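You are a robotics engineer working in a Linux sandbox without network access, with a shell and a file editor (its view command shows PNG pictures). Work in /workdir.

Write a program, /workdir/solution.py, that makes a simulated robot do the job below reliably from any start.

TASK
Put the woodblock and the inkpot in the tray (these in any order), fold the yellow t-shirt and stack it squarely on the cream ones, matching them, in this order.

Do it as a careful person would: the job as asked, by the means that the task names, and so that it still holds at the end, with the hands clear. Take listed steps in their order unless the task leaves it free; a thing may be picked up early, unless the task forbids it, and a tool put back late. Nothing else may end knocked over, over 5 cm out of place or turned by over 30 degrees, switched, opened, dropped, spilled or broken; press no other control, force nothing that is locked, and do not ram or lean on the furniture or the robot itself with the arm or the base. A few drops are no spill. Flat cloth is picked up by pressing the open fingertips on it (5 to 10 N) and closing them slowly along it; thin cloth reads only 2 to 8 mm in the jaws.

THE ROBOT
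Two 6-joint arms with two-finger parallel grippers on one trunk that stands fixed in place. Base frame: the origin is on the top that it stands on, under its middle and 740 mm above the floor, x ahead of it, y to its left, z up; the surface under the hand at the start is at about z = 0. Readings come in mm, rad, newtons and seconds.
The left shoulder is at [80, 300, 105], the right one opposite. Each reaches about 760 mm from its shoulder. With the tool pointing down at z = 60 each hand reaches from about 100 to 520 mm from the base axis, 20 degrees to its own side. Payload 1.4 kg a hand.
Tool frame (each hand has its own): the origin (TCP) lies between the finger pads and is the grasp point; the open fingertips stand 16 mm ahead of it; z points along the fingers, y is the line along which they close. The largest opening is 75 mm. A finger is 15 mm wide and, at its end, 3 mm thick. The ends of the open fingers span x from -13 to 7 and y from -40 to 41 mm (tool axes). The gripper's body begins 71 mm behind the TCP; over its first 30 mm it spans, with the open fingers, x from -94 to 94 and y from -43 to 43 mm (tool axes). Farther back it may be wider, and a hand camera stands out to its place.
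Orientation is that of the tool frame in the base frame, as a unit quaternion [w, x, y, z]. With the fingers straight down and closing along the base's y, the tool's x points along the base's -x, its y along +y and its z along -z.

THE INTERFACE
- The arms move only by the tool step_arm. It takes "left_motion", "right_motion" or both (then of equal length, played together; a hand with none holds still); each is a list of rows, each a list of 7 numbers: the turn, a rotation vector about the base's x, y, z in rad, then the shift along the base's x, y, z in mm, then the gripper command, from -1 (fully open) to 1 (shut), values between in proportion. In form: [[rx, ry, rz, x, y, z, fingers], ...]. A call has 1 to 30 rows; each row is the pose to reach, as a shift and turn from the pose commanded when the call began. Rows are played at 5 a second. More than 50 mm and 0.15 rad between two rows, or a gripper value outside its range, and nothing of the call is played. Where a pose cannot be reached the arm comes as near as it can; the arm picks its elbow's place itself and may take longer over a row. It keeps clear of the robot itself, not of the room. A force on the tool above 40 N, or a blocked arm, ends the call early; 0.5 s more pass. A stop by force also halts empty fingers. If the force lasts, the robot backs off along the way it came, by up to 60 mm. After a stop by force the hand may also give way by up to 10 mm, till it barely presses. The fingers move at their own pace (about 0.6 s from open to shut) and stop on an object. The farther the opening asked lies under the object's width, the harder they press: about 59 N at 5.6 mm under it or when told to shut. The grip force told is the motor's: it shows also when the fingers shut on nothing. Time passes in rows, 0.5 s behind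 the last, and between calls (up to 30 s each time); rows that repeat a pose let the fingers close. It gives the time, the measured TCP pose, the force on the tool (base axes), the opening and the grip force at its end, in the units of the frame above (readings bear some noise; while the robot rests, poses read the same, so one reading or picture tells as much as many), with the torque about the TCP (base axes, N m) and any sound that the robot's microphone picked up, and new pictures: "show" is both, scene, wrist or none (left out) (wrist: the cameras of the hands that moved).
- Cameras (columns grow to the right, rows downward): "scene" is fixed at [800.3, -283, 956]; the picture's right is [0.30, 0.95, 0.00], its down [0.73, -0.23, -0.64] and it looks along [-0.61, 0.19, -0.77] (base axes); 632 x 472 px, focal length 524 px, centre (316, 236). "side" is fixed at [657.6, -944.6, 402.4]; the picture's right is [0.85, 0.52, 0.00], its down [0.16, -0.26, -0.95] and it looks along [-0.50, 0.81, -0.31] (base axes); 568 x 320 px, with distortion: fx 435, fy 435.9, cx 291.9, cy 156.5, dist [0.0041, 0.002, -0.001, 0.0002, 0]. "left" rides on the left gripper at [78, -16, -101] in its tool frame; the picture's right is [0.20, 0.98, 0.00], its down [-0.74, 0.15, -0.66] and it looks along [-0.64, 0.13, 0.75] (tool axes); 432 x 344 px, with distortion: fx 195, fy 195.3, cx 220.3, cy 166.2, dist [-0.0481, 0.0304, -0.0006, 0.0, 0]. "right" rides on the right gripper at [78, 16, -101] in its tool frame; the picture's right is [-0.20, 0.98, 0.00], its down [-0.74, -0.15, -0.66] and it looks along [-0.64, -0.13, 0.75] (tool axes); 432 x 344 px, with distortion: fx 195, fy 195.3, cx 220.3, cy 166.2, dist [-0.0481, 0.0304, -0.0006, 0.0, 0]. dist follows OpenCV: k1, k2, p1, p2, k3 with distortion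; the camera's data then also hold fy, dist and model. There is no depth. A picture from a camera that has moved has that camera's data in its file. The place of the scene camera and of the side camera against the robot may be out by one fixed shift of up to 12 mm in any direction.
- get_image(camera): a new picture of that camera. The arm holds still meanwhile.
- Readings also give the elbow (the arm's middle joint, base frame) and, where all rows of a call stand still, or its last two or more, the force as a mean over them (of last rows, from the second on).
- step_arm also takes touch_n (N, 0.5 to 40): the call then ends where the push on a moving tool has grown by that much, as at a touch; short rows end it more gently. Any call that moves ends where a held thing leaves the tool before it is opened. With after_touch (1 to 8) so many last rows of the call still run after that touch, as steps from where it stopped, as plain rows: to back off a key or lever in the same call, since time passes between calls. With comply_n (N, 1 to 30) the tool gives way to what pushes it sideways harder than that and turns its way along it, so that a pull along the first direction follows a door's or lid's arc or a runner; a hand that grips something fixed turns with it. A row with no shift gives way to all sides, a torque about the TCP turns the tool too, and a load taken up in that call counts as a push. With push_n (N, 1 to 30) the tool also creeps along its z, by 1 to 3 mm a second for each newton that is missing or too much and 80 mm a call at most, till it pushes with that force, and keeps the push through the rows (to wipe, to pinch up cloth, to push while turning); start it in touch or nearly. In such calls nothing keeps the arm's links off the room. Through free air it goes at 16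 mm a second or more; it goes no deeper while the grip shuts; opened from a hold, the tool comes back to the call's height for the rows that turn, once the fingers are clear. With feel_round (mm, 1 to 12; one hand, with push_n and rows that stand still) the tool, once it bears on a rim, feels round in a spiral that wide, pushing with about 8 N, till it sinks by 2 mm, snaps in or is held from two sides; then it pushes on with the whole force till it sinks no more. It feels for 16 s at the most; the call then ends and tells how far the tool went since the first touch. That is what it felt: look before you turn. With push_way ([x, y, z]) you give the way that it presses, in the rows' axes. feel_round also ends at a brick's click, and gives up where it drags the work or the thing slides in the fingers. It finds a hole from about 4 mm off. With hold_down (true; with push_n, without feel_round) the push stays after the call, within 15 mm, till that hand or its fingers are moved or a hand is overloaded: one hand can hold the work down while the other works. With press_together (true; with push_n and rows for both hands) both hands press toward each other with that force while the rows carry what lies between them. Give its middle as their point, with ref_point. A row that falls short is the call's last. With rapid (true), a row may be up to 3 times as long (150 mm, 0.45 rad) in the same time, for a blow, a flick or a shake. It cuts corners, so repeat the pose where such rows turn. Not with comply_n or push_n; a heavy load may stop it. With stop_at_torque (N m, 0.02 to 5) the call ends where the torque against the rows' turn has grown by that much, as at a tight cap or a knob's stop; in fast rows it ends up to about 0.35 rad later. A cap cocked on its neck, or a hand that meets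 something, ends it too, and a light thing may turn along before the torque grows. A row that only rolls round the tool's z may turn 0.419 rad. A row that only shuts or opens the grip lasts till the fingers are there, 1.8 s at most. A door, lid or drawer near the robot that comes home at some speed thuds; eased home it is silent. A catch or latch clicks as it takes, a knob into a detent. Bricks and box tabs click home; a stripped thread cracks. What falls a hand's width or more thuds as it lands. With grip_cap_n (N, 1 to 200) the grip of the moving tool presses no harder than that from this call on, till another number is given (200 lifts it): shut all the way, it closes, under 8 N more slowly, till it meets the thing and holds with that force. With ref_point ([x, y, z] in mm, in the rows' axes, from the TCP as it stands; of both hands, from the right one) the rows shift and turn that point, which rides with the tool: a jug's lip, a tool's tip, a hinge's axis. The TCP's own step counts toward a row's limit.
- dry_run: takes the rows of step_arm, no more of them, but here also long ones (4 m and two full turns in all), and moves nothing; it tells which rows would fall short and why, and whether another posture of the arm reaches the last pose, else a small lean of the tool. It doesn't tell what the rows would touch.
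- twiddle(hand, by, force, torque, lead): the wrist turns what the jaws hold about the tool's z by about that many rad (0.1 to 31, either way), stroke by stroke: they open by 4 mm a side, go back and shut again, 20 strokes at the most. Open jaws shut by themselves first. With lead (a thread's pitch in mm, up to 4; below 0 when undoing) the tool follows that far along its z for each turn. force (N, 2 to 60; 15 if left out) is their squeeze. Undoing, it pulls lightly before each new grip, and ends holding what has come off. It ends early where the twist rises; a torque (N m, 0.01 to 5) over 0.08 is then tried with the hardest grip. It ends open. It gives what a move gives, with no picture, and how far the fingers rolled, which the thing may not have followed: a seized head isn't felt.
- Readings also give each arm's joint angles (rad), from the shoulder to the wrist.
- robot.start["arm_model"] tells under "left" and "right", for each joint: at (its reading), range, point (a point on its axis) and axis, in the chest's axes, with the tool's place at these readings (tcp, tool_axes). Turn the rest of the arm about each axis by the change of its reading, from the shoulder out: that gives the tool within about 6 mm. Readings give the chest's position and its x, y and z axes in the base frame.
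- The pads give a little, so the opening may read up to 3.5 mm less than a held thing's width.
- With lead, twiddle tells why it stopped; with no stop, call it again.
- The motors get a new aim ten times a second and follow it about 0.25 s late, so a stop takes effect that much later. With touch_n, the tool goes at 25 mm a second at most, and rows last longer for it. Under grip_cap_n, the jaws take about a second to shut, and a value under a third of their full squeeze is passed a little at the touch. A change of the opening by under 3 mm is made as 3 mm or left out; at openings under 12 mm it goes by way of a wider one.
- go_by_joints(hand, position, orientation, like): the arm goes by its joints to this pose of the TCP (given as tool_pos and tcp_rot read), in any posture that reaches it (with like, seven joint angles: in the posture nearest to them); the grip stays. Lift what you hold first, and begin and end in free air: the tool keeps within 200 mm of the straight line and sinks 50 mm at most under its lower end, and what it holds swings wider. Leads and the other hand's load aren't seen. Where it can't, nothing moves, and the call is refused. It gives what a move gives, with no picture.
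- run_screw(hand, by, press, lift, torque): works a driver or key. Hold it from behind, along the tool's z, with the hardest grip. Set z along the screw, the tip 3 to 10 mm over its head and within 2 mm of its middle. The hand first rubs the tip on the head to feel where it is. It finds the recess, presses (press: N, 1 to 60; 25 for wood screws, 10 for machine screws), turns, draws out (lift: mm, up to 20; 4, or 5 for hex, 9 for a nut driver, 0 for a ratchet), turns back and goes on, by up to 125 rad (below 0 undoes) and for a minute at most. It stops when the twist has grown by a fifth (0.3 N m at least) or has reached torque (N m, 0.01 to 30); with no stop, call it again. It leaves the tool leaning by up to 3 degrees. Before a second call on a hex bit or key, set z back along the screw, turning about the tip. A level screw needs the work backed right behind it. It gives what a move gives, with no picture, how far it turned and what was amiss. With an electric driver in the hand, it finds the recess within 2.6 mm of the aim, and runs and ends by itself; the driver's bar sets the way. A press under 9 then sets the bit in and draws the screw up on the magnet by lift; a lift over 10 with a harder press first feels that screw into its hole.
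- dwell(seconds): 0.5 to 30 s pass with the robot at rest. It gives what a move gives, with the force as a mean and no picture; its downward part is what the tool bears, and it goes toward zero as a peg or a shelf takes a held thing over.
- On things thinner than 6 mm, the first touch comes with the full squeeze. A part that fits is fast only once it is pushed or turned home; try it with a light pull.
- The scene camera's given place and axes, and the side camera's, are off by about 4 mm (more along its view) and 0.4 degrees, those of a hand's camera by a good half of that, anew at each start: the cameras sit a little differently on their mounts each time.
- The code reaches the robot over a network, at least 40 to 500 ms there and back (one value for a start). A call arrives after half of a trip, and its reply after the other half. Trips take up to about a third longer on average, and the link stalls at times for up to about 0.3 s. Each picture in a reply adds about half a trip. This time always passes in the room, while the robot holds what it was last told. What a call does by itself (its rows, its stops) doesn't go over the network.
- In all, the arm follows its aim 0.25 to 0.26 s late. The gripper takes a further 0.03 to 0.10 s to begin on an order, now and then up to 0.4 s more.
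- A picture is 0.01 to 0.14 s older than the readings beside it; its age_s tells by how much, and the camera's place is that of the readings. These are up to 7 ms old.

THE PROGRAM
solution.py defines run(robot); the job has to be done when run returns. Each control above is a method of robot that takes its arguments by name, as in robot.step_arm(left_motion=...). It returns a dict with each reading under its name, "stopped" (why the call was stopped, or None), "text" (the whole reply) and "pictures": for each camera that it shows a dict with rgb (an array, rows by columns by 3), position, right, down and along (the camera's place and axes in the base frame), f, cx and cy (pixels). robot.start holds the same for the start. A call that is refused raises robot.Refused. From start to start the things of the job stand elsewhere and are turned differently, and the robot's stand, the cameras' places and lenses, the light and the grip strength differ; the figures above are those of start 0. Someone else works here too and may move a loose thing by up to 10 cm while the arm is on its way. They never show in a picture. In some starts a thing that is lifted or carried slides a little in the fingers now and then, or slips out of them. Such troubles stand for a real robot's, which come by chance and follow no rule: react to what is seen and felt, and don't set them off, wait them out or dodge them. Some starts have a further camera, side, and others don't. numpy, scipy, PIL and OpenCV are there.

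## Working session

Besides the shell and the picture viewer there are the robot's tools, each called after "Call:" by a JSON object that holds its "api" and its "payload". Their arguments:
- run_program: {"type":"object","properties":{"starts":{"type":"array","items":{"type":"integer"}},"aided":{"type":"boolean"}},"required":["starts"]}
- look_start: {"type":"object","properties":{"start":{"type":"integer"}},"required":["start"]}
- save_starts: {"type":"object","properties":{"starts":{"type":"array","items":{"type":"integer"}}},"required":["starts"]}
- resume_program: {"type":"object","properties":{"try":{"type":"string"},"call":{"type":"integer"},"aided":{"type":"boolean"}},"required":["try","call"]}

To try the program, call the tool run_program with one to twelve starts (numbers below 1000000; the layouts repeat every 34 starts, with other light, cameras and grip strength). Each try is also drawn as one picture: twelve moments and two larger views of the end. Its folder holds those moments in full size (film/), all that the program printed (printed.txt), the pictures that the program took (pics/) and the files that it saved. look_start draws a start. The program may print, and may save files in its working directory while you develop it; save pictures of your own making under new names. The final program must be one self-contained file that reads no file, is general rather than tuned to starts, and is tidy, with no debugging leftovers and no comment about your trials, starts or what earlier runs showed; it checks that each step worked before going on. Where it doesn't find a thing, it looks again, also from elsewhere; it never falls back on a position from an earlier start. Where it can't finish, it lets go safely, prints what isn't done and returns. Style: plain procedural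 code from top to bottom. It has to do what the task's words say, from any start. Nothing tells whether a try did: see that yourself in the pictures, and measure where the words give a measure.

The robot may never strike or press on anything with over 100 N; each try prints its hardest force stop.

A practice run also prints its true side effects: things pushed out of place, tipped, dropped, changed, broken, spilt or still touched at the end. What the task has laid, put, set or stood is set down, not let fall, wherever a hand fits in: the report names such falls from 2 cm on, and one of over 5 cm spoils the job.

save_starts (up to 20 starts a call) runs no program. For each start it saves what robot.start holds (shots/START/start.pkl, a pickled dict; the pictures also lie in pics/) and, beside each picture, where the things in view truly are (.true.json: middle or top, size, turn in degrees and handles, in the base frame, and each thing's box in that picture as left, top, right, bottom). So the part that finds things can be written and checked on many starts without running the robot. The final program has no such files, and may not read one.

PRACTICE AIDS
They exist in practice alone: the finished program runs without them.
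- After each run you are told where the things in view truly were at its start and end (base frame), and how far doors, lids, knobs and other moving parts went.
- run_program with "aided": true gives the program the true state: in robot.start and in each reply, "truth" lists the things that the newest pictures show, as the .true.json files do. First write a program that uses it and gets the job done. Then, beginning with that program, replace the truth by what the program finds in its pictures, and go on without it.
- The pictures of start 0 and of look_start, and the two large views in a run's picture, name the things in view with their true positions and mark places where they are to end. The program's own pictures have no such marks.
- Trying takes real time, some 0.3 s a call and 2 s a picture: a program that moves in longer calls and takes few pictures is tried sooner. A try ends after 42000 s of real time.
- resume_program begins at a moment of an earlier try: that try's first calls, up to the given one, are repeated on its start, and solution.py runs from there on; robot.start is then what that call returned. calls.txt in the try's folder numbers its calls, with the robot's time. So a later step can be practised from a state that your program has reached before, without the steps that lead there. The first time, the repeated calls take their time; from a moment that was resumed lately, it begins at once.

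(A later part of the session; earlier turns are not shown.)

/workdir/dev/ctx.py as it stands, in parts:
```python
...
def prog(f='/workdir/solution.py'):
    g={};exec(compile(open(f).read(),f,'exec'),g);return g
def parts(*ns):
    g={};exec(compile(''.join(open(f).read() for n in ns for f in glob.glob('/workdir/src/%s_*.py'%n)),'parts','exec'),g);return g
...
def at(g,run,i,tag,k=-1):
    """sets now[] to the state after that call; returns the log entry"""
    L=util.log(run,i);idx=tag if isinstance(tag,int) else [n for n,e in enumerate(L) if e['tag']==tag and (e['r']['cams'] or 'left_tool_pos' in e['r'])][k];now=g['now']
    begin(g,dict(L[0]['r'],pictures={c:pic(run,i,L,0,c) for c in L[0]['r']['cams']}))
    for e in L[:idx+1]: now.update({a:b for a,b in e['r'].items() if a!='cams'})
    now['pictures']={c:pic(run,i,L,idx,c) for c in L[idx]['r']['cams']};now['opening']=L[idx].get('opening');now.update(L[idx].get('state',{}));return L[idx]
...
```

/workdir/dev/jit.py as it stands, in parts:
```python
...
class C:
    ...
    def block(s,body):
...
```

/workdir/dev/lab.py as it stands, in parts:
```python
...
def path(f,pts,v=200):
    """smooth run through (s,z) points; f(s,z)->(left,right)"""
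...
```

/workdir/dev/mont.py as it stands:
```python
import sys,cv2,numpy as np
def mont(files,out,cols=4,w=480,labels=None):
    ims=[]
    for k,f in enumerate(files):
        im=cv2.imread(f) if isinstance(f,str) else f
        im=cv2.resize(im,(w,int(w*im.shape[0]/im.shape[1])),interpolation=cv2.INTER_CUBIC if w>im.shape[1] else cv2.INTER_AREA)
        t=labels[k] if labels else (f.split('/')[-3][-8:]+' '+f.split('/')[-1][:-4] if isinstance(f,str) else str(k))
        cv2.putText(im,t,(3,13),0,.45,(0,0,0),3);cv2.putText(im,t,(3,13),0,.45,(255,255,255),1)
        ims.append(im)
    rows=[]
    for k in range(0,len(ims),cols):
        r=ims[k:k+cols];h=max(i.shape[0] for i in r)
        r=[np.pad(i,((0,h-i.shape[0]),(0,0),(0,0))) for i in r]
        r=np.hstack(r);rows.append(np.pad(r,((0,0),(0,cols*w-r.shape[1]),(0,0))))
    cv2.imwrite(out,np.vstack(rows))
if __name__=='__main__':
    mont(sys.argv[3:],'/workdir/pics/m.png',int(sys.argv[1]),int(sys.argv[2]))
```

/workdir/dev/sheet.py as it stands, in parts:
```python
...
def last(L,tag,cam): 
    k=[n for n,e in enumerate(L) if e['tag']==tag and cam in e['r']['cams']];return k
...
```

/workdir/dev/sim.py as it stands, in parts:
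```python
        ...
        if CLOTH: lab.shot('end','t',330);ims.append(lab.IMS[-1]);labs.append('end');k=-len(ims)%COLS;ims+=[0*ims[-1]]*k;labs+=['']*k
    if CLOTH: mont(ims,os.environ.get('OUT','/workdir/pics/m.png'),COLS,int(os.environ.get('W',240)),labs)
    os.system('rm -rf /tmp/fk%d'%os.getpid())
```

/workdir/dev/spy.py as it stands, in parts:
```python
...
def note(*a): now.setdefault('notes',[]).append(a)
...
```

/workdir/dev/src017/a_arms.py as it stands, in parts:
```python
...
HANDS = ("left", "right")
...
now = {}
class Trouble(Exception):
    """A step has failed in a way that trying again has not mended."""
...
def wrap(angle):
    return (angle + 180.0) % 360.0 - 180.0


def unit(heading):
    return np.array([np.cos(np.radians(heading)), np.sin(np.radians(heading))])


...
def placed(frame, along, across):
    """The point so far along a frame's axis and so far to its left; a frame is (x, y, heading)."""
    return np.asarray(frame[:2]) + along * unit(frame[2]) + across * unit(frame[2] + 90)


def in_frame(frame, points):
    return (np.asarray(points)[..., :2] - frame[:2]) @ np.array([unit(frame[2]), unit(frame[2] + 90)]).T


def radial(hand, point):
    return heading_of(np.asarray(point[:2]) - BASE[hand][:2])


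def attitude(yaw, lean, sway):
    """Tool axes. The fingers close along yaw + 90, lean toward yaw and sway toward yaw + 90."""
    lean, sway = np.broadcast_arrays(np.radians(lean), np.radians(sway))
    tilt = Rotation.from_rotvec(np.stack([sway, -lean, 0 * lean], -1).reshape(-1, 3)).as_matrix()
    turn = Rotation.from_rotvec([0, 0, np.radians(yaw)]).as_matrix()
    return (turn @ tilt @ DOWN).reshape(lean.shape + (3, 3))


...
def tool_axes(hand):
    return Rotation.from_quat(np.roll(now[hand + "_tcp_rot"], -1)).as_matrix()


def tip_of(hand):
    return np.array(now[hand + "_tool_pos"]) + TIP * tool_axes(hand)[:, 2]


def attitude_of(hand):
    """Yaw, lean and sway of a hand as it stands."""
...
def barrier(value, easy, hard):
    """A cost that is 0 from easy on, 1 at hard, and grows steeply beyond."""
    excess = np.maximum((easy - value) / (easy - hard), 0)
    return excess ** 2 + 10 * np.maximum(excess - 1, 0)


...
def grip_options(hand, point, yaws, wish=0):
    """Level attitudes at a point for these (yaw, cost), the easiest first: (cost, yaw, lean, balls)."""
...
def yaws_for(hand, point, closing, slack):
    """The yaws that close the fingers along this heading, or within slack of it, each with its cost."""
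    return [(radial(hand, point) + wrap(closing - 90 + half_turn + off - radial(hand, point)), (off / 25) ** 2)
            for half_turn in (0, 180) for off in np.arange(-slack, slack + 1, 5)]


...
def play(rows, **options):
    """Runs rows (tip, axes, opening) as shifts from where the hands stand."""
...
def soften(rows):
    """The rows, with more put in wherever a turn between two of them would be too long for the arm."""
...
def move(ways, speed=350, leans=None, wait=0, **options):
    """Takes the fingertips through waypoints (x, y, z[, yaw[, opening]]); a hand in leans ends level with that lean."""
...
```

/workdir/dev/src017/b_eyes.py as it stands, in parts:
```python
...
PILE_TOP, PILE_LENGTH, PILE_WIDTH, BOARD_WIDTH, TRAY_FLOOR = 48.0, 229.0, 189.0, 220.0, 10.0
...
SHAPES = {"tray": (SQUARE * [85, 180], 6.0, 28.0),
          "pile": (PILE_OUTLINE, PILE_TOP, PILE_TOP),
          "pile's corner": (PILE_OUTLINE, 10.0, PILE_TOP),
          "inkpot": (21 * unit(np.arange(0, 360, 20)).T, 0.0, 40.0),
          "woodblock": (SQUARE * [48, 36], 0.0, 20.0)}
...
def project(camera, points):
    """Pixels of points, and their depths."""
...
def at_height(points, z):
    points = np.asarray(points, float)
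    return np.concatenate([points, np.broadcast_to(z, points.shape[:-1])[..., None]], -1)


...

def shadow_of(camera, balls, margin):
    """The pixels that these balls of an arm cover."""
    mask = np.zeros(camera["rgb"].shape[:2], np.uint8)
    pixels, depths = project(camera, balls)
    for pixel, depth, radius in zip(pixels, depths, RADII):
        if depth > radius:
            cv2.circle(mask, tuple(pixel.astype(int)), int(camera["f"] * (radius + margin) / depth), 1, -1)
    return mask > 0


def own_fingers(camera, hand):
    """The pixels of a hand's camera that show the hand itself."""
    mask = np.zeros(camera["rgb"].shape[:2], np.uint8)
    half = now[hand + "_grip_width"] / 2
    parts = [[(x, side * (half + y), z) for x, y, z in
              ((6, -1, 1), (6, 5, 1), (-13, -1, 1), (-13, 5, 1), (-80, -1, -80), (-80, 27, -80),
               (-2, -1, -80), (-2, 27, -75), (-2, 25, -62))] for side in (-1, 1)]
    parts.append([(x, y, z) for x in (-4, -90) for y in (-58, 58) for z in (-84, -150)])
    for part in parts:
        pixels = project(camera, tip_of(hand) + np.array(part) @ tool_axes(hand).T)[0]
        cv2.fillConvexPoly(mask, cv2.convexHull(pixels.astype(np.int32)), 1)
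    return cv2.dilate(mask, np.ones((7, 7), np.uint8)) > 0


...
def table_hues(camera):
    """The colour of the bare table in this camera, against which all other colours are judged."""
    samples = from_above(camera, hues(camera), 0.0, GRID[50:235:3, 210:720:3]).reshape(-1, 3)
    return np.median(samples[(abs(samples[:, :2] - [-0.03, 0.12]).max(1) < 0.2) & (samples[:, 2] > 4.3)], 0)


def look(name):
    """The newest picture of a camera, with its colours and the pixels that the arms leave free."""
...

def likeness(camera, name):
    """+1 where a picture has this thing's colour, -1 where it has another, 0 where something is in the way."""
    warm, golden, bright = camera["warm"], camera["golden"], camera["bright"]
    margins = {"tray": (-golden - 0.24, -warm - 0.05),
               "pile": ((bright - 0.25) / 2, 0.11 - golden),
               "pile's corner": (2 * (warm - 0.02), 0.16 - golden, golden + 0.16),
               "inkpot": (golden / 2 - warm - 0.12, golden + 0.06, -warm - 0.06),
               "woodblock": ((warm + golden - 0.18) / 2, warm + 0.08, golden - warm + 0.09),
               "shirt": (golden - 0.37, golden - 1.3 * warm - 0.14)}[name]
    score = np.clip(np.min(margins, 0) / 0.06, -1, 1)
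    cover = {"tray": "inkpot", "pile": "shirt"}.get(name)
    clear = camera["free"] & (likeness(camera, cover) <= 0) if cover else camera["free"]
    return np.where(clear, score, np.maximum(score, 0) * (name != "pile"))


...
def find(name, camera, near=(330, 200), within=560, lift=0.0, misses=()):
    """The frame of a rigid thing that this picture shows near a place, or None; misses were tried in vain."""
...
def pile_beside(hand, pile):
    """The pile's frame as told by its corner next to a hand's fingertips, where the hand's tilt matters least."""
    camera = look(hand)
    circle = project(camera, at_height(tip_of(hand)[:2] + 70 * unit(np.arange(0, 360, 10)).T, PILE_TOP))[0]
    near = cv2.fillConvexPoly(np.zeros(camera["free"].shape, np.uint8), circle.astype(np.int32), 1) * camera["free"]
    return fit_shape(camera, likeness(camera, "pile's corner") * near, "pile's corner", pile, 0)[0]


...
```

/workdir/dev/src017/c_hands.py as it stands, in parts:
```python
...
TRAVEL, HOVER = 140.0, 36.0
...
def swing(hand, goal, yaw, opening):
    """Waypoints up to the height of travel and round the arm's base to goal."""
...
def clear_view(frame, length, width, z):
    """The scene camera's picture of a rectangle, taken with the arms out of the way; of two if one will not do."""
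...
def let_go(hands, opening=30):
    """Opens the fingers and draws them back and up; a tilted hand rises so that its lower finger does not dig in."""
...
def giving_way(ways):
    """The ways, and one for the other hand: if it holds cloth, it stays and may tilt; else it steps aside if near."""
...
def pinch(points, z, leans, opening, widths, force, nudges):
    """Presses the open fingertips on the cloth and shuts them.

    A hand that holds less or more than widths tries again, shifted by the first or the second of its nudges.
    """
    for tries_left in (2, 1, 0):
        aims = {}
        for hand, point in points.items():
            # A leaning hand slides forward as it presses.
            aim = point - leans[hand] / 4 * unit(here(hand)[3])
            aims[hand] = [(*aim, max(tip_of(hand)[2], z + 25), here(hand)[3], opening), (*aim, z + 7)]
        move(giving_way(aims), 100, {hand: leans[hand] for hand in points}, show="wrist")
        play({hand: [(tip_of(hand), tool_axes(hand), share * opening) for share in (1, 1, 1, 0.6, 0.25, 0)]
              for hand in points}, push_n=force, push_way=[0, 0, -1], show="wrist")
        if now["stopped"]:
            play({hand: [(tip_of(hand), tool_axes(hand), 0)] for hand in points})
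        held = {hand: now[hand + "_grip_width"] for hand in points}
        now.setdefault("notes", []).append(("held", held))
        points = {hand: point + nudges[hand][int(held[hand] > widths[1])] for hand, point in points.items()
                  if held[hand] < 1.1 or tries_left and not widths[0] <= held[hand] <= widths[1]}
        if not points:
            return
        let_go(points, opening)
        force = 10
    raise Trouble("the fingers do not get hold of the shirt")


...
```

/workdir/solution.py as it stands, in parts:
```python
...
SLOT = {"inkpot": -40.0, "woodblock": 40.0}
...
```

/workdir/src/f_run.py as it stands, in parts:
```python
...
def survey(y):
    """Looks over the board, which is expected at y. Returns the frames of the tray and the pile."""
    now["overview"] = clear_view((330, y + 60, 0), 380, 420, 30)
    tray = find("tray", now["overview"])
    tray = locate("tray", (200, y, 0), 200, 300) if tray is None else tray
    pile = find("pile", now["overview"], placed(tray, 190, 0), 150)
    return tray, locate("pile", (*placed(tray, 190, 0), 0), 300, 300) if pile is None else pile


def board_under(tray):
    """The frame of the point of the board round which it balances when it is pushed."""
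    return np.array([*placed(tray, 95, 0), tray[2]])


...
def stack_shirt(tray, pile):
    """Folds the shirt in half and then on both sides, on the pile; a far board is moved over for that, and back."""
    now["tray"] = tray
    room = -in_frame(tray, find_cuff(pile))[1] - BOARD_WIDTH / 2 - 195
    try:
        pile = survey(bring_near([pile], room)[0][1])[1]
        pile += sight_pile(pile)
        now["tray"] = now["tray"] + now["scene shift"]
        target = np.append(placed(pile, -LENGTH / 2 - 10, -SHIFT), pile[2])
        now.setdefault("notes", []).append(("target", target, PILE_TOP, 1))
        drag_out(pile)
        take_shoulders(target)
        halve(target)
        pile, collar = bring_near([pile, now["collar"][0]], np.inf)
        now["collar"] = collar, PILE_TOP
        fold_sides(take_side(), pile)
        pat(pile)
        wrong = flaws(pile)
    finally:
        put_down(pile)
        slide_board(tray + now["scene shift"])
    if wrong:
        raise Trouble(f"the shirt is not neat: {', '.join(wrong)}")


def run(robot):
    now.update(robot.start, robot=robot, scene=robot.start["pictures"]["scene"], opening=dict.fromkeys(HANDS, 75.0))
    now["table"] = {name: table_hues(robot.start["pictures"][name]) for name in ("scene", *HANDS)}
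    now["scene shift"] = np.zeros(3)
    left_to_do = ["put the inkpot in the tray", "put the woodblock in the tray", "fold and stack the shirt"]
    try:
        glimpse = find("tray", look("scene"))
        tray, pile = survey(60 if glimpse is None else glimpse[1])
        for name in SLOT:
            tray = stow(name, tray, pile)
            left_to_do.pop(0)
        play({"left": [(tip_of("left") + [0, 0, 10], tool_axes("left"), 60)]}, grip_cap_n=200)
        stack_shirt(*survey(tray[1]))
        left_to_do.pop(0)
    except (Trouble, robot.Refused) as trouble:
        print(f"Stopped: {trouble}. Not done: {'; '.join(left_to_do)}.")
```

```bash
cd /workdir; cat > dev/t34.py <<'E'
import sys;sys.path.insert(0,'/workdir/dev')
from ctx import *
np.set_printoptions(precision=0,suppress=True,linewidth=200,legacy='1.25')
run,i,a,b=map(int,sys.argv[1:5]);g=prog();globals().update({k:v for k,v in g.items() if k not in("run","at","pose")})
L=util.log(run,i);last={}
for k,e in list(enumerate(L))[a:b]:
    at(g,run,i,k)
    s=''
    for h in ['left']:
        if e['args'] and h+'_motion' in e['args']:
            s+=' n=%d tip %s att %s w %.0f'%(len(e['args'][h+'_motion']),tip_of(h),np.array(attitude_of(h)),now['left_grip_width'])
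    t={x['name'][:6]:np.array([*x['centre'],x['yaw']]).round() for x in e['r'].get('truth') or [] if x['name'][:4] in('wood','tray','inkp') and 'centre' in x}
    t={n:v for n,v in t.items() if n not in last or abs(last[n]-v).max()>1};last.update(t)
    print(k,e['tag'],s,(e['r'].get('stopped') or '')[:60],' '.join('%s%s'%x for x in t.items()),[n for n in e.get('notes',[]) if n[0] in SHAPES] or '')
E
python dev/t34.py 18 5 0 34; echo; python dev/t34.py 18 23 0 34
```

```text
0 start   woodbl[424. 295.  10. -64.] inkpot[ 319.  304.   20. -113.] tray[221.  92.  17.  91.] [('tray', [0.98])]
1 survey.clear_view  n=4 tip [281. 297. 171.] att [-0. 10.  0.] w 75   [('tray', [0.98]), ('pile', [0.92]), ('inkpot', [0.97])]
2 stow.pick_up  n=6 tip [311. 313.  63.] att [ 3. -0. -0.] w 75   [('inkpot', [0.97])]
3 stow.pick_up  n=3 tip [317. 305.  16.] att [ 3.  0. -0.] w 75   [('inkpot', [0.98])]
4 stow.pick_up  n=2 tip [317. 306.  16.] att [3. 0. 0.] w 40   
5 stow.set_down  n=14 tip [235. 249.  57.] att [ 1. -0. -0.] w 24 stopped in row 7 (left hand): the held thing left the tool;  inkpot[ 265.  259.   20. -100.] [('tray', [0.39])]
6 stow.set_down  n=17 tip [199.  49.  30.] att [ 1. -0. -0.] w 0   
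7 stow.let_go  n=4 tip [200.  52.  69.] att [ 1. -0.  0.] w 13   [('inkpot', [])]
8 stow.clear_view  n=4 tip [253. 191. 172.] att [-30.  15.  -5.] w 13   [('inkpot', [0.96])]
9 stow.pick_up  n=6 tip [254. 267.  61.] att [-10.  -5.  -1.] w 75   [('inkpot', [0.97])]
10 stow.pick_up  n=3 tip [268. 259.  18.] att [-10.  -4.  -0.] w 75   [('inkpot', [0.98])]
11 stow.pick_up  n=2 tip [267. 260.  15.] att [-10.  -5.   0.] w 41   
12 stow.set_down  n=11 tip [218. 115.  69.] att [ 1. -5.  0.] w 18 stopped in row 9 (left hand): the held thing left the tool;  inkpot[228.  88.  30.  73.] 
13 stow.let_go  n=4 tip [220. 115. 112.] att [ 1. -5.  1.] w 75   
14 stow.clear_view  n=4 tip [251. 191. 175.] att [-30.  15.  -5.] w 75   [('tray', [0.8])]
15 stow.clear_view  n=4 tip [250. 190. 169.] att [-30.  15.  -5.] w 75   [('inkpot', [0.89])]
16 stow.pick_up  n=6 tip [217.  92.  60.] att [-53.   0.  -0.] w 75   [('inkpot', [0.97])]
17 stow.pick_up  n=3 tip [233.  79.  29.] att [-53.   0.  -0.] w 74   [('inkpot', [0.99])]
18 stow.pick_up  n=2 tip [237.  82.  28.] att [-53.   1.   1.] w 39  tray[213.  85.  17.  90.] 
19 stow.set_down  n=17 tip [213.  57.  69.] att [ 1. -1. -1.] w 38  inkpot[204.  56.  71. 127.] tray[214. 148.  17.  94.] [('tray', [0.83])]
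20 stow.set_down  n=3 tip [223. 102.  81.] att [-1.  0. -1.] w 38  inkpot[213. 100.  84. 125.] [('tray', [0.78])]
21 stow.set_down  n=5 tip [220. 114.  41.] att [-1.  0.  0.] w 38  inkpot[210. 111.  44. 125.] 
22 stow.let_go  n=4 tip [219. 115.  82.] att [-1. -0.  1.] w 52  inkpot[205. 108.  30. 124.] [('inkpot', [0.84]), ('woodblock', [0.96, 0.53, 0.34])]
23 stow.pick_up  n=9 tip [417. 300.  64.] att [-64.   0.  -0.] w 75   [('woodblock', [0.98, -0.15, 0.02])]
24 stow.pick_up  n=3 tip [425. 294.   7.] att [-69.   0.   0.] w 75   [('woodblock', [0.99, 0.41, -0.21])]
25 stow.pick_up  n=2 tip [426. 295.   8.] att [-69.  -0.   0.] w 35   
26 stow.set_down  n=16 tip [218. 191.  54.] att [-0. -0. -0.] w 35  woodbl[218. 189.  54.   3.] [('tray', [0.61])]
27 stow.set_down  n=5 tip [214. 191.  21.] att [ 0.  0. -0.] w 35  woodbl[215. 189.  21.   4.] 
28 stow.let_go  n=4 tip [213. 191.  63.] att [-0. -0.  0.] w 48   [('woodblock', [0.87])]
29   n=1 tip [214. 191.  73.] att [-0.  0.  0.] w 60   
30 survey.clear_view  n=4 tip [272. 357. 170.] att [15. 10.  0.] w 60   [('tray', [0.64]), ('pile', [0.92])]
31 find_cuff.clear_view  n=4 tip [272. 357. 171.] att [15. 15.  0.] w 60   
32 bring_near.clear_view  n=4 tip [272. 357. 171.] att [15. 15. -0.] w 60   [('tray', [0.64])]
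33 bring_near.push_board  n=8 tip [330. 316.  64.] att [89. -5. -1.] w 75   

0 start   woodbl[460. 314.  10. -82.] inkpot[365. 348.  20. -72.] tray[241. 138.  17.  81.] [('tray', [0.9])]
1 survey.clear_view  n=7 tip [218. 457. 171.] att [45. 10.  0.] w 75   [('tray', [0.9]), ('pile', [0.93]), ('inkpot', [0.94])]
2 stow.pick_up  n=6 tip [365. 351.  62.] att [ 9. -0. -0.] w 75   [('inkpot', [0.98])]
3 stow.pick_up  n=3 tip [364. 348.  16.] att [10.  0. -0.] w 75   [('inkpot', [0.98])]
4 stow.pick_up  n=2 tip [363. 347.  14.] att [10.  0.  0.] w 40   
5 stow.set_down  n=14 tip [232.  99.  68.] att [-10.  -0.  -1.] w 40  inkpot[232.  97.  73. -91.] [('tray', [0.77])]
6 stow.set_down  n=5 tip [237. 104.  27.] att [-10.   0.   0.] w 40  inkpot[236. 102.  32. -91.] 
7 stow.let_go  n=4 tip [237. 104.  67.] att [-10.  -0.   1.] w 54  inkpot[236. 103.  30. -91.] [('inkpot', [0.94]), ('woodblock', [0.92, 0.36, 0.44])]
8 stow.pick_up  n=9 tip [463. 313.  61.] att [-81.  -0.  -0.] w 75  woodbl[474. 265.  10. -82.] [('woodblock', [0.96, -0.01, -0.27])]
9 stow.pick_up  n=3 tip [467. 288.  10.] att [-79.   0.   0.] w 75  woodbl[479. 251.  10. -82.] [('woodblock', [0.42, 0.05, -0.3])]
10 stow.let_go  n=4 tip [466. 288.  50.] att [-79.   0.   0.] w 75   
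11 stow.clear_view  n=7 tip [282. 300. 174.] att [-0. 15. 10.] w 75   [('tray', [0.75])]
12 stow.clear_view  n=4 tip [271. 357. 170.] att [15. 15. 10.] w 75   [('woodblock', [0.89, 0.37, 0.44])]
13 stow.pick_up  n=9 tip [476. 256.  54.] att [-81.  -0.  -1.] w 75   [('woodblock', [0.54, 0.19, 0.34])]
14 stow.let_go  n=4 tip [477. 258. 104.] att [-81.   0.   0.] w 75   
15 stow.clear_view  n=7 tip [283. 296. 173.] att [-1. 15. 10.] w 75   [('tray', [0.75])]
16 stow.clear_view  n=4 tip [271. 359. 171.] att [15. 15. 10.] w 75   [('woodblock', [0.69, 0.32, 0.42])]
17 stow.pick_up  n=9 tip [475. 258.  53.] att [-81.  -0.  -1.] w 75   [('woodblock', [0.54, 0.27, 0.38])]
18 stow.let_go  n=4 tip [476. 256. 107.] att [-81.   0.   0.] w 75   
19 stow.clear_view  n=7 tip [283. 297. 171.] att [-0. 14. 10.] w 75   [('tray', [0.75])]
20 stow.clear_view  n=4 tip [272. 359. 169.] att [16. 15. 10.] w 75   [('woodblock', [0.5, 0.35, 0.43])]
21 stow.locate  n=5 tip [329. 338. 228.] att [ 8. 25. 10.] w 75   [('woodblock', [0.47, 0.37, 0.28])]
22 stow.locate  n=5 tip [332. 185. 233.] att [-23.  25.  10.] w 75   [('woodblock', [0.55, -0.08, -0.02])]
23 stow.locate  n=8 tip [328. 486. 229.] att [34. 25. 10.] w 75   [('woodblock', [-0.2, -0.1, 0.02])]
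```

View /workdir/runs/018_start23/film.png

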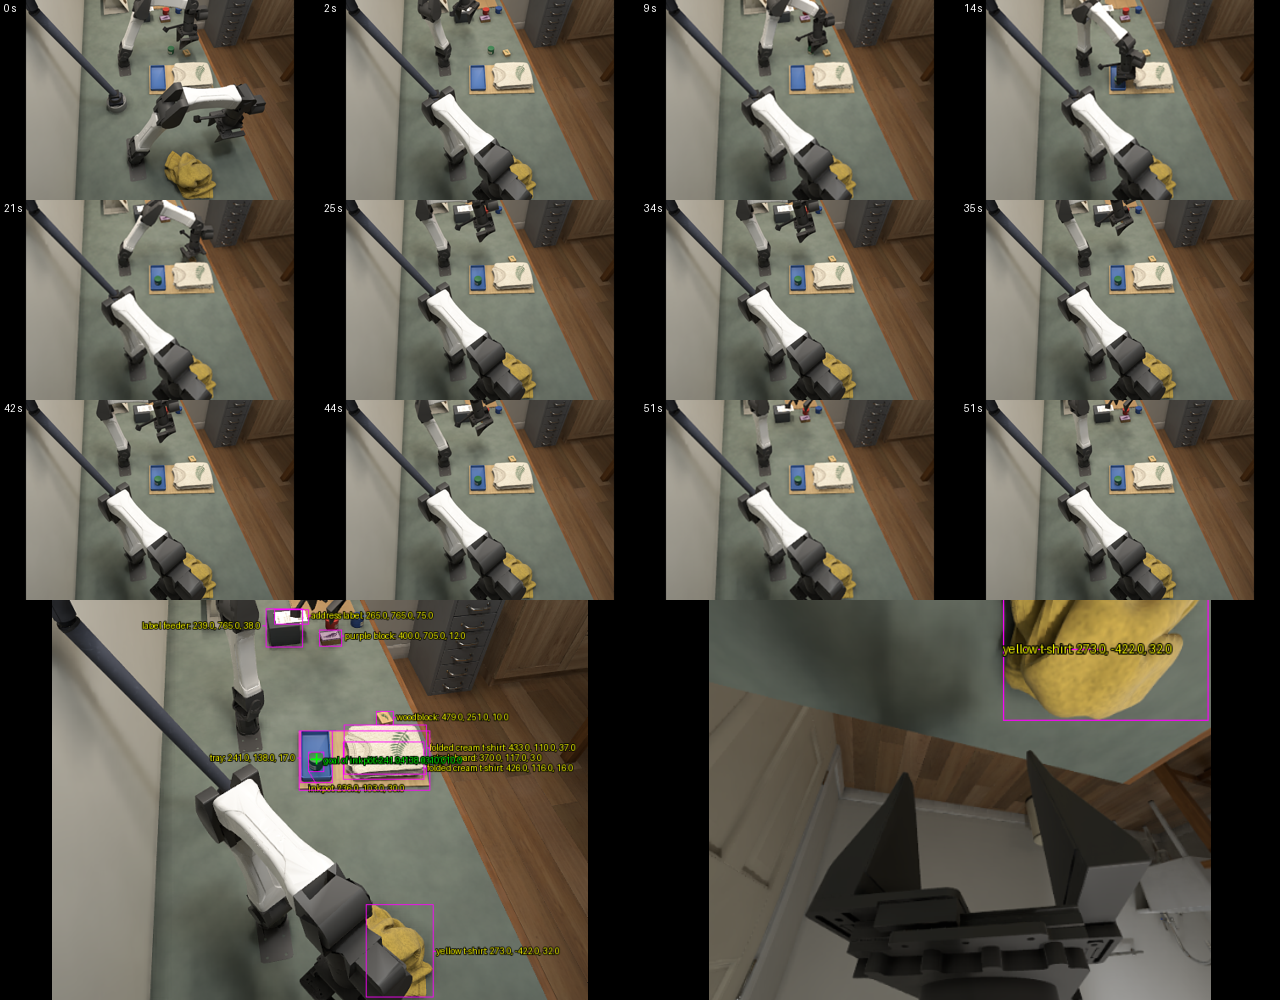

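```bash
cd /workdir; cat dev/ctx.py; sed -n 1,60p dev/util.py; ls runs/018_start23/pics | head -50
```

```text
"""the program's functions, with the readings of a logged call"""
import sys;sys.path.insert(0,'/workdir/dev');import util,numpy as np,cv2,glob
from mont import mont
def prog(f='/workdir/solution.py'):
    g={};exec(compile(open(f).read(),f,'exec'),g);return g
def parts(*ns):
    g={};exec(compile(''.join(open(f).read() for n in ns for f in glob.glob('/workdir/src/%s_*.py'%n)),'parts','exec'),g);return g
def begin(g,s):
    now=g['now'];now.clear();now.update(s);now['opening']={'left':75.,'right':75.};now['scene']=s['pictures']['scene']
    if 'table_hues' in g: now['table']={c:g['table_hues'](s['pictures'][c]) for c in('scene','left','right')};now['scene shift']=np.zeros(3)
def pic(run,i,L,n,cam):
    fs=sorted(glob.glob(f'/workdir/runs/{run:03d}_start{i}/pics/*_{cam}.png'));k=sum(cam in e['r']['cams'] for e in L[:n])
    return dict(L[n]['r']['cams'][cam],rgb=cv2.imread(fs[k])[...,::-1].copy())
def at(g,run,i,tag,k=-1):
    """sets now[] to the state after that call; returns the log entry"""
    L=util.log(run,i);idx=tag if isinstance(tag,int) else [n for n,e in enumerate(L) if e['tag']==tag and (e['r']['cams'] or 'left_tool_pos' in e['r'])][k];now=g['now']
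    begin(g,dict(L[0]['r'],pictures={c:pic(run,i,L,0,c) for c in L[0]['r']['cams']}))
    for e in L[:idx+1]: now.update({a:b for a,b in e['r'].items() if a!='cams'})
    now['pictures']={c:pic(run,i,L,idx,c) for c in L[idx]['r']['cams']};now['opening']=L[idx].get('opening');now.update(L[idx].get('state',{}));return L[idx]
def pose(x,k=90): return np.array([*x['centre'][:2],x['yaw']%180-k])
import pickle,json,numpy as np,cv2
def proj(p,P):
    d=np.asarray(P,float)-np.array(p['position']);x=d@p['right'];y=d@p['down'];z=d@p['along']
    x,y=x/z,y/z
    if p.get('dist') is not None:
        k1,k2,p1,p2,k3=p['dist'];r=x*x+y*y;s=1+k1*r+k2*r*r+k3*r**3
        x,y=x*s+2*p1*x*y+p2*(r+2*x*x),y*s+p1*(r+2*y*y)+2*p2*x*y
    return np.stack([p['f']*x+p['cx'],p.get('fy',p['f'])*y+p['cy']],-1)
def start(i): return pickle.load(open(f'/workdir/shots/{i%34}/start.pkl','rb'))
def things(i):
    T={}
    for c in ['side','left','right','scene']:
        for x in json.load(open(f'/workdir/shots/{i%34}/pics/000_{c}.true.json'))['things']:
            n=x['name']
            if n=='tray' and 'top' in x: n='traytop'
            if n.startswith('folded'): n='cream%d'%(x['centre'][2]>30)
            T[n]=x
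    return T
def load(f):
    p=json.load(open(f[:-4]+'.json'));p['rgb']=cv2.imread(f)[...,::-1].copy()
    for k in ('position','right','down','along'):p[k]=np.array(p[k])
    return p
import glob
def topview(p,x0=0,x1=620,y0=-800,y1=200,z=3,s=1.):
    X,Y=np.meshgrid(np.arange(x0,x1,s),np.arange(y0,y1,s),indexing='ij')
    uv=proj(p,np.stack([X,Y,z+0*X],-1)).astype(np.float32)
    return cv2.remap(p['rgb'][...,::-1].copy(),uv[...,0],uv[...,1],cv2.INTER_CUBIC)
def log(run,i): return pickle.load(open(f'/workdir/runs/{run:03d}_start{i}/log.pkl','rb'))
def pics(run,i,tag,cam):
    """files of the pictures that camera took in calls with this tag"""
    L=log(run,i);fs=sorted(glob.glob(f'/workdir/runs/{run:03d}_start{i}/pics/*_{cam}.png'))
    tags=[e['tag'] for e in L if cam in e['r']['cams']]
    return [f for f,t in zip(fs,tags) if t==tag]
def yel(e): return ([x for x in e['r'].get('truth') or [] if x['name'].startswith('yel')] or [None])[0]
def crop(p,P,mm,n=480):
    u=proj(p,P);s=np.dot(np.array(P)-p['position'],p['along'])/p['f'];k=n/(mm/s)
    return cv2.warpAffine(p['rgb'][...,::-1].copy(),np.array([[k,0,n/2-k*u[0]],[0,k,n/2-k*u[1]]]),(n,n),flags=cv2.INTER_CUBIC)
000_left.json
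000_left.png
000_right.json
000_right.png
000_scene.json
000_scene.png
000_side.json
000_side.png
001_scene.json
001_scene.png
002_left.json
002_left.png
003_left.json
003_left.png
006_left.json
006_left.png
007_left.json
007_left.png
009_left.json
009_left.png
010_left.json
010_left.png
011_left.json
011_left.png
013_left.json
013_left.png
014_scene.json
014_scene.png
015_scene.json
015_scene.png
016_left.json
016_left.png
017_left.json
017_left.png
018_scene.json
018_scene.png
019_scene.json
019_scene.png
020_left.json
020_left.png
021_left.json
021_left.png
022_scene.json
022_scene.png
023_scene.json
023_scene.png
024_left.json
024_left.png
025_left.json
025_left.png
```

```bash
cd /workdir; cat > /tmp/v.py <<'E'
import sys;sys.path.insert(0,'/workdir/dev')
from ctx import *
g=prog();ims=[];r2=[]
for k in (8,9,13,22):
    at(g,18,23,k);c=g['look']('left');ims.append(c['rgb'][...,::-1]);s=g['likeness'](c,'woodblock');r2.append(np.repeat(((s+1)*127).astype(np.uint8)[...,None],3,2))
cv2.imwrite('/workdir/pics/m.png',np.vstack([np.hstack(ims),np.hstack(r2)]))
E
python /tmp/v.py
```

```text
(no output)
```

View /workdir/pics/m.png

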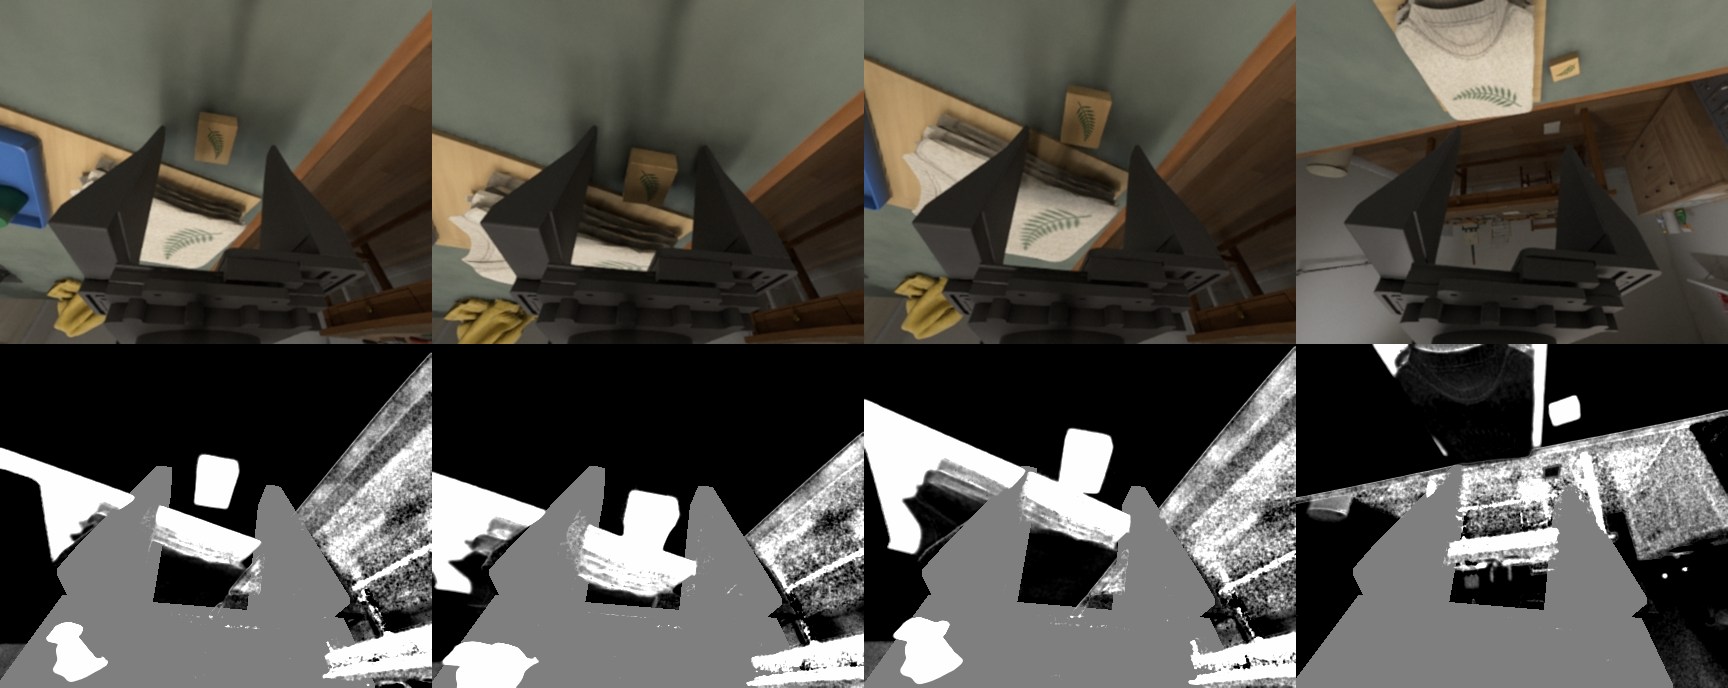

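```bash
cd /workdir; python - <<'E'
s=open('src/b_eyes.py').read()
s=s.replace('''def shadow_of(camera''','''def pixels_in(camera, points):
    """The pixels that the hull of these points covers."""
    hull = cv2.convexHull(project(camera, points)[0].astype(np.int32))
    return cv2.fillConvexPoly(np.zeros(camera["rgb"].shape[:2], np.uint8), hull, 1)


def shadow_of(camera''')
s=s.replace('''    mask = np.zeros(camera["rgb"].shape[:2], np.uint8)
    half = now''','''    half = now''')
s=s.replace('''    for part in parts:
        pixels = project(camera, tip_of(hand) + np.array(part) @ tool_axes(hand).T)[0]
        cv2.fillConvexPoly(mask, cv2.convexHull(pixels.astype(np.int32)), 1)
''','''    mask = np.max([pixels_in(camera, tip_of(hand) + np.array(part) @ tool_axes(hand).T) for part in parts], 0)
''')
s=s.replace('''    cover = {"tray"''','''    if name == "woodblock":
        # The board's edge and the pile's side have much the same colour as the block.
        edge = [(*placed(now["tray"], along, across), z) for along in (-56, 316) for across, z in ((85, 6), (116, 6), (90, 45))]
        score = np.where(pixels_in(camera, edge), np.minimum(score, 0), score)
    cover = {"tray"''')
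s=s.replace('''    circle = project(camera, at_height(tip_of(hand)[:2] + 70 * unit(np.arange(0, 360, 10)).T, PILE_TOP))[0]
    near = cv2.fillConvexPoly(np.zeros(camera["free"].shape, np.uint8), circle.astype(np.int32), 1) * camera["free"]
''','''    near = pixels_in(camera, at_height(tip_of(hand)[:2] + 70 * unit(np.arange(0, 360, 10)).T, PILE_TOP)) * camera["free"]
''')
open('src/b_eyes.py','w').write(s)
E
cat > /tmp/v.py <<'E'
import sys;sys.path.insert(0,'/workdir/dev')
from ctx import *
g=parts('a','b');ims=[];r2=[]
for k in (8,9,13,17,22):
    at(g,18,23,k);g['now']['tray']=np.array([241,138,-9.])+np.array(eval(sys.argv[1]));c=g['look']('left');ims.append(c['rgb'][...,::-1]);s=g['likeness'](c,'woodblock');r2.append(np.repeat(((s+1)*127).astype(np.uint8)[...,None],3,2))
    print(k,g['find']('woodblock',c,g['tip_of']('left'),130 if k<20 else 330),g['now']['fits'][-1])
for k in (12,16):
    at(g,18,23,k);g['now']['tray']=np.array([241,138,-9.])+np.array(eval(sys.argv[1]));c=g['look']('scene');print(k,g['find']('woodblock',c),g['now']['fits'][-1])
cv2.imwrite('/workdir/pics/m.png',np.vstack([np.hstack(ims),np.hstack(r2)]))
E
python /tmp/v.py 0,-12,0; python /tmp/v.py 0,12,0;  python /tmp/v.py 0,0,0
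```

```text
8 [468.14285714 284.57142857 101.        ] ('woodblock', [0.96, 0.22, -0.03])
9 [476.85714286 251.42857143  94.        ] ('woodblock', [0.66, 0.27])
13 [475.57142857 254.         101.        ] ('woodblock', [0.56])
17 [475.57142857 254.         101.        ] ('woodblock', [0.58])
22 [478.85714286 263.          96.        ] ('woodblock', [0.95, -0.08, -0.02])
12 [479.14285714 255.42857143  99.        ] ('woodblock', [0.89, 0.38, 0.44])
16 [479.14285714 255.42857143  99.        ] ('woodblock', [0.89, 0.37, 0.42])
8 [468.14285714 284.71428571 101.        ] ('woodblock', [0.97])
9 [476.57142857 254.71428571  96.        ] ('woodblock', [0.68, 0.27, 0.26])
13 [476.14285714 255.14285714 101.        ] ('woodblock', [0.83])
17 [475.71428571 255.14285714 101.        ] ('woodblock', [0.83])
22 [478.85714286 263.71428571 102.        ] ('woodblock', [0.95, -0.08, -0.02])
12 [479.14285714 255.71428571  99.        ] ('woodblock', [0.85, 0.44, 0.37])
16 [479.14285714 255.28571429  99.        ] ('woodblock', [0.85, 0.35, 0.42])
8 [468.14285714 284.57142857 101.        ] ('woodblock', [0.96])
9 [476.57142857 254.57142857  96.        ] ('woodblock', [0.84, 0.27])
13 [476.         254.42857143 101.        ] ('woodblock', [0.94])
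17 [475.57142857 254.42857143 101.        ] ('woodblock', [0.92])
22 [479.         263.71428571 102.        ] ('woodblock', [0.94, -0.08, -0.02])
12 [479.14285714 255.28571429  99.        ] ('woodblock', [0.9, 0.43, 0.44])
16 [479.14285714 255.28571429  99.        ] ('woodblock', [0.9, 0.41, 0.42])
```

```bash
cd /workdir; cat > src/d_things.py <<'E'


# ---------------------------------------------------------------- the things that go in the tray

GRIP_HEIGHT = {"inkpot": 15.0, "woodblock": 5.0}
LIFT = {"inkpot": 54.0, "woodblock": 49.0}
# The open fingers' outline (tool axes, from their tips) about as high up as the pile's top.
FINGER_OUTLINE = np.array([[x, y, -42] for x in (7, -48) for y in (-56, 0, 56)], float)


def locate(name, frame, length, width, misses=()):
    """Finds a thing in or near a rectangle: with the scene camera, else with the left hand's from several places."""
    found = find(name, clear_view(frame, length, width, 20), misses=misses)
    for y in frame[1] + np.array([0, -150, 150]):
        if found is None:
            spot = (330, np.clip(y, -50, 600), 230)
            move({"left": swing("left", spot, radial("left", spot), 75)}, 500, wait=1, show="wrist")
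            found = find(name, look("left"), tip_of("left"), 330, misses=misses)
    if found is None:
        raise Trouble(f"the {name} is nowhere to be seen")
    return found


def grip_for(name, frame, pile):
    """The easiest yaw and lean for the left hand to take a thing with, clear of the pile; a block rather the narrow way."""
    if name == "inkpot":
        yaws = [(radial("left", frame) + roll, 0) for roll in range(-105, 106, 15)]
    else:
        yaws = yaws_for("left", frame, frame[2] + 90, 0) + [(yaw, 0.6) for yaw, _ in yaws_for("left", frame, frame[2], 0)]
    options = []
    for each in yaws:
        for cost, yaw, lean, _ in grip_options("left", (*frame[:2], GRIP_HEIGHT[name]), [each]):
            outline = in_frame(pile, frame[:2] + FINGER_OUTLINE @ attitude(yaw, lean, 0)[:2].T)
            room = (abs(outline) - [PILE_LENGTH / 2, PILE_WIDTH / 2]).max(1).min()
            options.append((cost + barrier(room, 15, 0), yaw, lean))
    return min(options)[1:]


def pick_up(name, frame, pile):
    """Closes in on a thing under the left hand's camera and grips it. Tells whether it holds it."""
    yaw, lean = grip_for(name, frame, pile)
    way, height = swing("left", (*frame[:2], TRAVEL), yaw, 75), 62.0
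    aside = {"right": swing("right", (280, -330, 170), 0, 75)} if tip_of("right")[1] > -280 else {}
    for _ in range(6):
        move(aside | {"left": way + [(*frame[:2], height, yaw)]}, 500, {"left": lean}, wait=1, show="wrist")
        aside = {}
        seen = find(name, look("left"), tip_of("left"), 130)
        if seen is None:
            return False
        askew = 0 if name == "inkpot" else wrap(2 * (seen[2] - frame[2])) / 2
        steady = np.linalg.norm(seen[:2] - frame[:2]) < (25 if height > 30 else 10) and abs(askew) < 12
        if steady and height < 30:
            play({"left": [(tip_of("left"), tool_axes("left"), 0)] * 2}, grip_cap_n=40)
            return 28 < now["left_grip_width"] < 54
        frame = seen
        if steady:
            yaw += askew
            way, height = [(*frame[:2], 55, yaw)], GRIP_HEIGHT[name]
        else:
            yaw, lean = grip_for(name, frame, pile)
            way, height = [(*tip_of("left")[:2], 75), (*frame[:2], 75, yaw)], 62.0
    return False


def set_down(name, across, pile):
    """Carries what the left hand holds low over the table, and sets it in the tray so far from its middle."""
    start, held_lean, tray = tip_of("left"), attitude_of("left")[1], now["tray"]
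    corner = placed(tray, 15, max(140, in_frame(tray, placed(pile, -PILE_LENGTH / 2, PILE_WIDTH / 2))[1] + 56))
    low = start[2] + (25 if in_frame(tray, start)[1] > 130 else LIFT[name])
    way = [(*start[:2], low - 12), (*start[:2], low), (*(corner + 0.25 * (start[:2] - corner)), low)]
    for _ in range(3):
        slot = placed(tray, 0, across)
        options = grip_options("left", (*slot, start[2] + 30), yaws_for("left", slot, tray[2] + 90, 10))
        _, yaw, lean, _ = min(options, key=lambda option: option[0] + ((option[2] - held_lean) / 25) ** 2)
        high = start[2] + LIFT[name] + 24 * abs(np.sin(np.radians(lean - held_lean)))
        way += [(*corner, high, yaw)] if way else []
        move({"left": way + [(*slot, high, yaw)]}, 160, {"left": lean}, wait=1, show="wrist")
        if now["stopped"] or now["left_grip_width"] < 28:
            break
        seen = find("tray", look("left"), tip_of("left"), 160)
        if seen is None:
            move({"left": [(*corner, high), (*start[:2], low), start]}, 160, {"left": held_lean}, wait=1)
            break
        steady, way = np.linalg.norm(seen[:2] - tray[:2]) < 35, []
        tray = now["tray"] = seen
        if steady:
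            slot = placed(tray, 0, across)
            move({"left": [(*slot, high), (*slot, high - LIFT[name] + TRAY_FLOOR)]}, 80, {"left": lean}, wait=1, show="wrist")
            break
    let_go(["left"], max(now["left_grip_width"], 36) + 13)


def stow(name, across, pile):
    """Puts a thing in the tray, so far from its middle. Returns how far from there it is seen to lie."""
    misses = []
    frame = find(name, now["overview"])
    for _ in range(7):
        if frame is None:
            frame = locate(name, np.array([*placed(pile, -40, 200), pile[2]]), 380, 340, misses)
        if (abs(in_frame(now["tray"], frame)) < [24, 72]).all():
            return in_frame(now["tray"], frame)[1]
        if pick_up(name, frame, pile):
            set_down(name, across, pile)
            frame = find(name, look("left"), placed(now["tray"], 0, across), 35, TRAY_FLOOR)
        else:
            misses.append(frame)
            let_go(["left"], 75)
            frame = None
        if frame is None:
            now["tray"] = locate("tray", now["tray"], 140, 240)
    raise Trouble(f"the {name} could not be put in the tray")
E
```

```text
(no output)
```

```bash
cd /workdir; python - <<'E'
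s=open('src/d_things.py').read()
s=s.replace('tip_of("left"), 330, misses=misses)','tip_of("left"), 330)')
s=s.replace('''    for _ in range(3):
        slot = placed''','''    for tries_left in (2, 1, 0):
        slot = placed''')
s=s.replace('''if now["stopped"] or now["left_grip_width"] < 28:''','''if "left the tool" in now["text"] or now["left_grip_width"] < 28:''')
s=s.replace('''        if steady:
            slot = placed''','''        if steady or not tries_left:
            slot = placed''')
s=s.replace('''            misses.append(frame)
''','''            misses += [frame] if now["opening"]["left"] else []
''')
open('src/d_things.py','w').write(s)
s=open('src/f_run.py').read()
s=s.replace('''    now["overview"] = clear_view((330, y + 60, 0), 380, 420, 30)
    tray = find("tray", now["overview"])
    tray = locate("tray", (200, y, 0), 200, 300) if tray is None else tray
''','''    now["overview"] = clear_view((330, y + 60, 0), 380, 420, 30)
    tray = find("tray", now["overview"])
    tray = now["tray"] = locate("tray", (200, y, 0), 200, 300) if tray is None else tray
''')
s=s.replace('''        tray, pile = survey(60 if glimpse is None else glimpse[1])
        for name in SLOT:
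            tray = stow(name, tray, pile)
            left_to_do.pop(0)
''','''        pile = survey(60 if glimpse is None else glimpse[1])[1]
        across = -40
        for name in ("inkpot", "woodblock"):
            across = np.copysign(40, -stow(name, across, pile))
            left_to_do.pop(0)
''').replace("survey(tray[1]))",'survey(now["tray"][1]))').replace('''    now["tray"] = tray
    room''','''    room''')
open('src/f_run.py','w').write(s)
E
cat > dev/p19.py <<'E'


def stroke(hand,way,force,step,sway,length=110):
    board=board_under(now['tray']);forward=way*unit(board[2]+90);touch=placed(board,5,0)-BOARD_WIDTH/2*forward
    corners = touch + np.outer([-65, 0, length, length - 28], forward);yaw=board[2];opening=0
    move(giving_way({hand: swing(hand, (*corners[0], 110), yaw, 0) + [(*corners[0], PILE_TOP + 15)]}), 500, {hand: 0})
    axes = attitude(yaw, 0, sway*way)
    play(soften({hand: [(tip, axes, opening) for tip in at_height([corners[0]] * 5, [50, 36, 24, 13, 5])]}),show='scene')
    spots = np.vstack([np.linspace(a, b, int(np.linalg.norm(b - a) / (step if k==1 else 15)) + 2) for k,(a, b) in enumerate(zip(corners, corners[1:]))])[:28]
    note('var',hand,force,step,sway)
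    if force:
        rows = [(tip, axes, opening) for tip in at_height(spots, tip_of(hand)[2])]
        play({hand: rows[:1] * 2 + rows}, push_n=force, push_way=[0, 0, -1], show="scene")
    else:
        play({hand: [(tip_of(hand),axes,0)] * 4}, push_n=1, push_way=[0, 0, -1])
        play({hand: [(tip, axes, opening) for tip in at_height(spots, tip_of(hand)[2]+1)]}, show="scene")
    play({hand: [(tip_of(hand) + [0, 0, rise], axes, 0) for rise in (15, 45)]})
    now["tray"] = locate("tray", now["tray"] + [*(length*forward), 0], 140, 260)
def main(robot):
    now.update(robot.start, robot=robot, scene=robot.start["pictures"]["scene"], opening=dict.fromkeys(HANDS, 75.0))
    now["table"] = {name: table_hues(robot.start["pictures"][name]) for name in ("scene", *HANDS)}
    now["scene shift"] = np.zeros(3)
    glimpse = find("tray", look("scene"))
    pile = survey(60 if glimpse is None else glimpse[1])[1]
    across = -40
    for name in ("inkpot", "woodblock"):
        across = np.copysign(40, -stow(name, across, pile))
    play({"left": [(tip_of("left") + [0, 0, 10], tool_axes("left"), 60)]}, grip_cap_n=200)
    tray,pile=survey(now['tray'][1])
    V=[(1,15,15),(1,7,15),(1,30,15),(0,15,15),(4,15,15)]
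    k=int(abs(tray[0])*1000)%5
    for v in V[k:]+V[:k]:
        stroke('left',-1,*v);stroke('right',1,*v)
E
dev/build.sh dev/spy.py dev/piles.py dev/p19.py
NOCLOTH=1 dev/pair.sh "" "5 11" "" "23" | cut -c1-300
```

```text
1213 solution.py
start 5 time 144.6 calls 67 cpu 8.4 {} 
start 11 time 151.8 calls 69 cpu 8.7 {} 
start 23 time 150.6 calls 67 cpu 8.6 {} 
```

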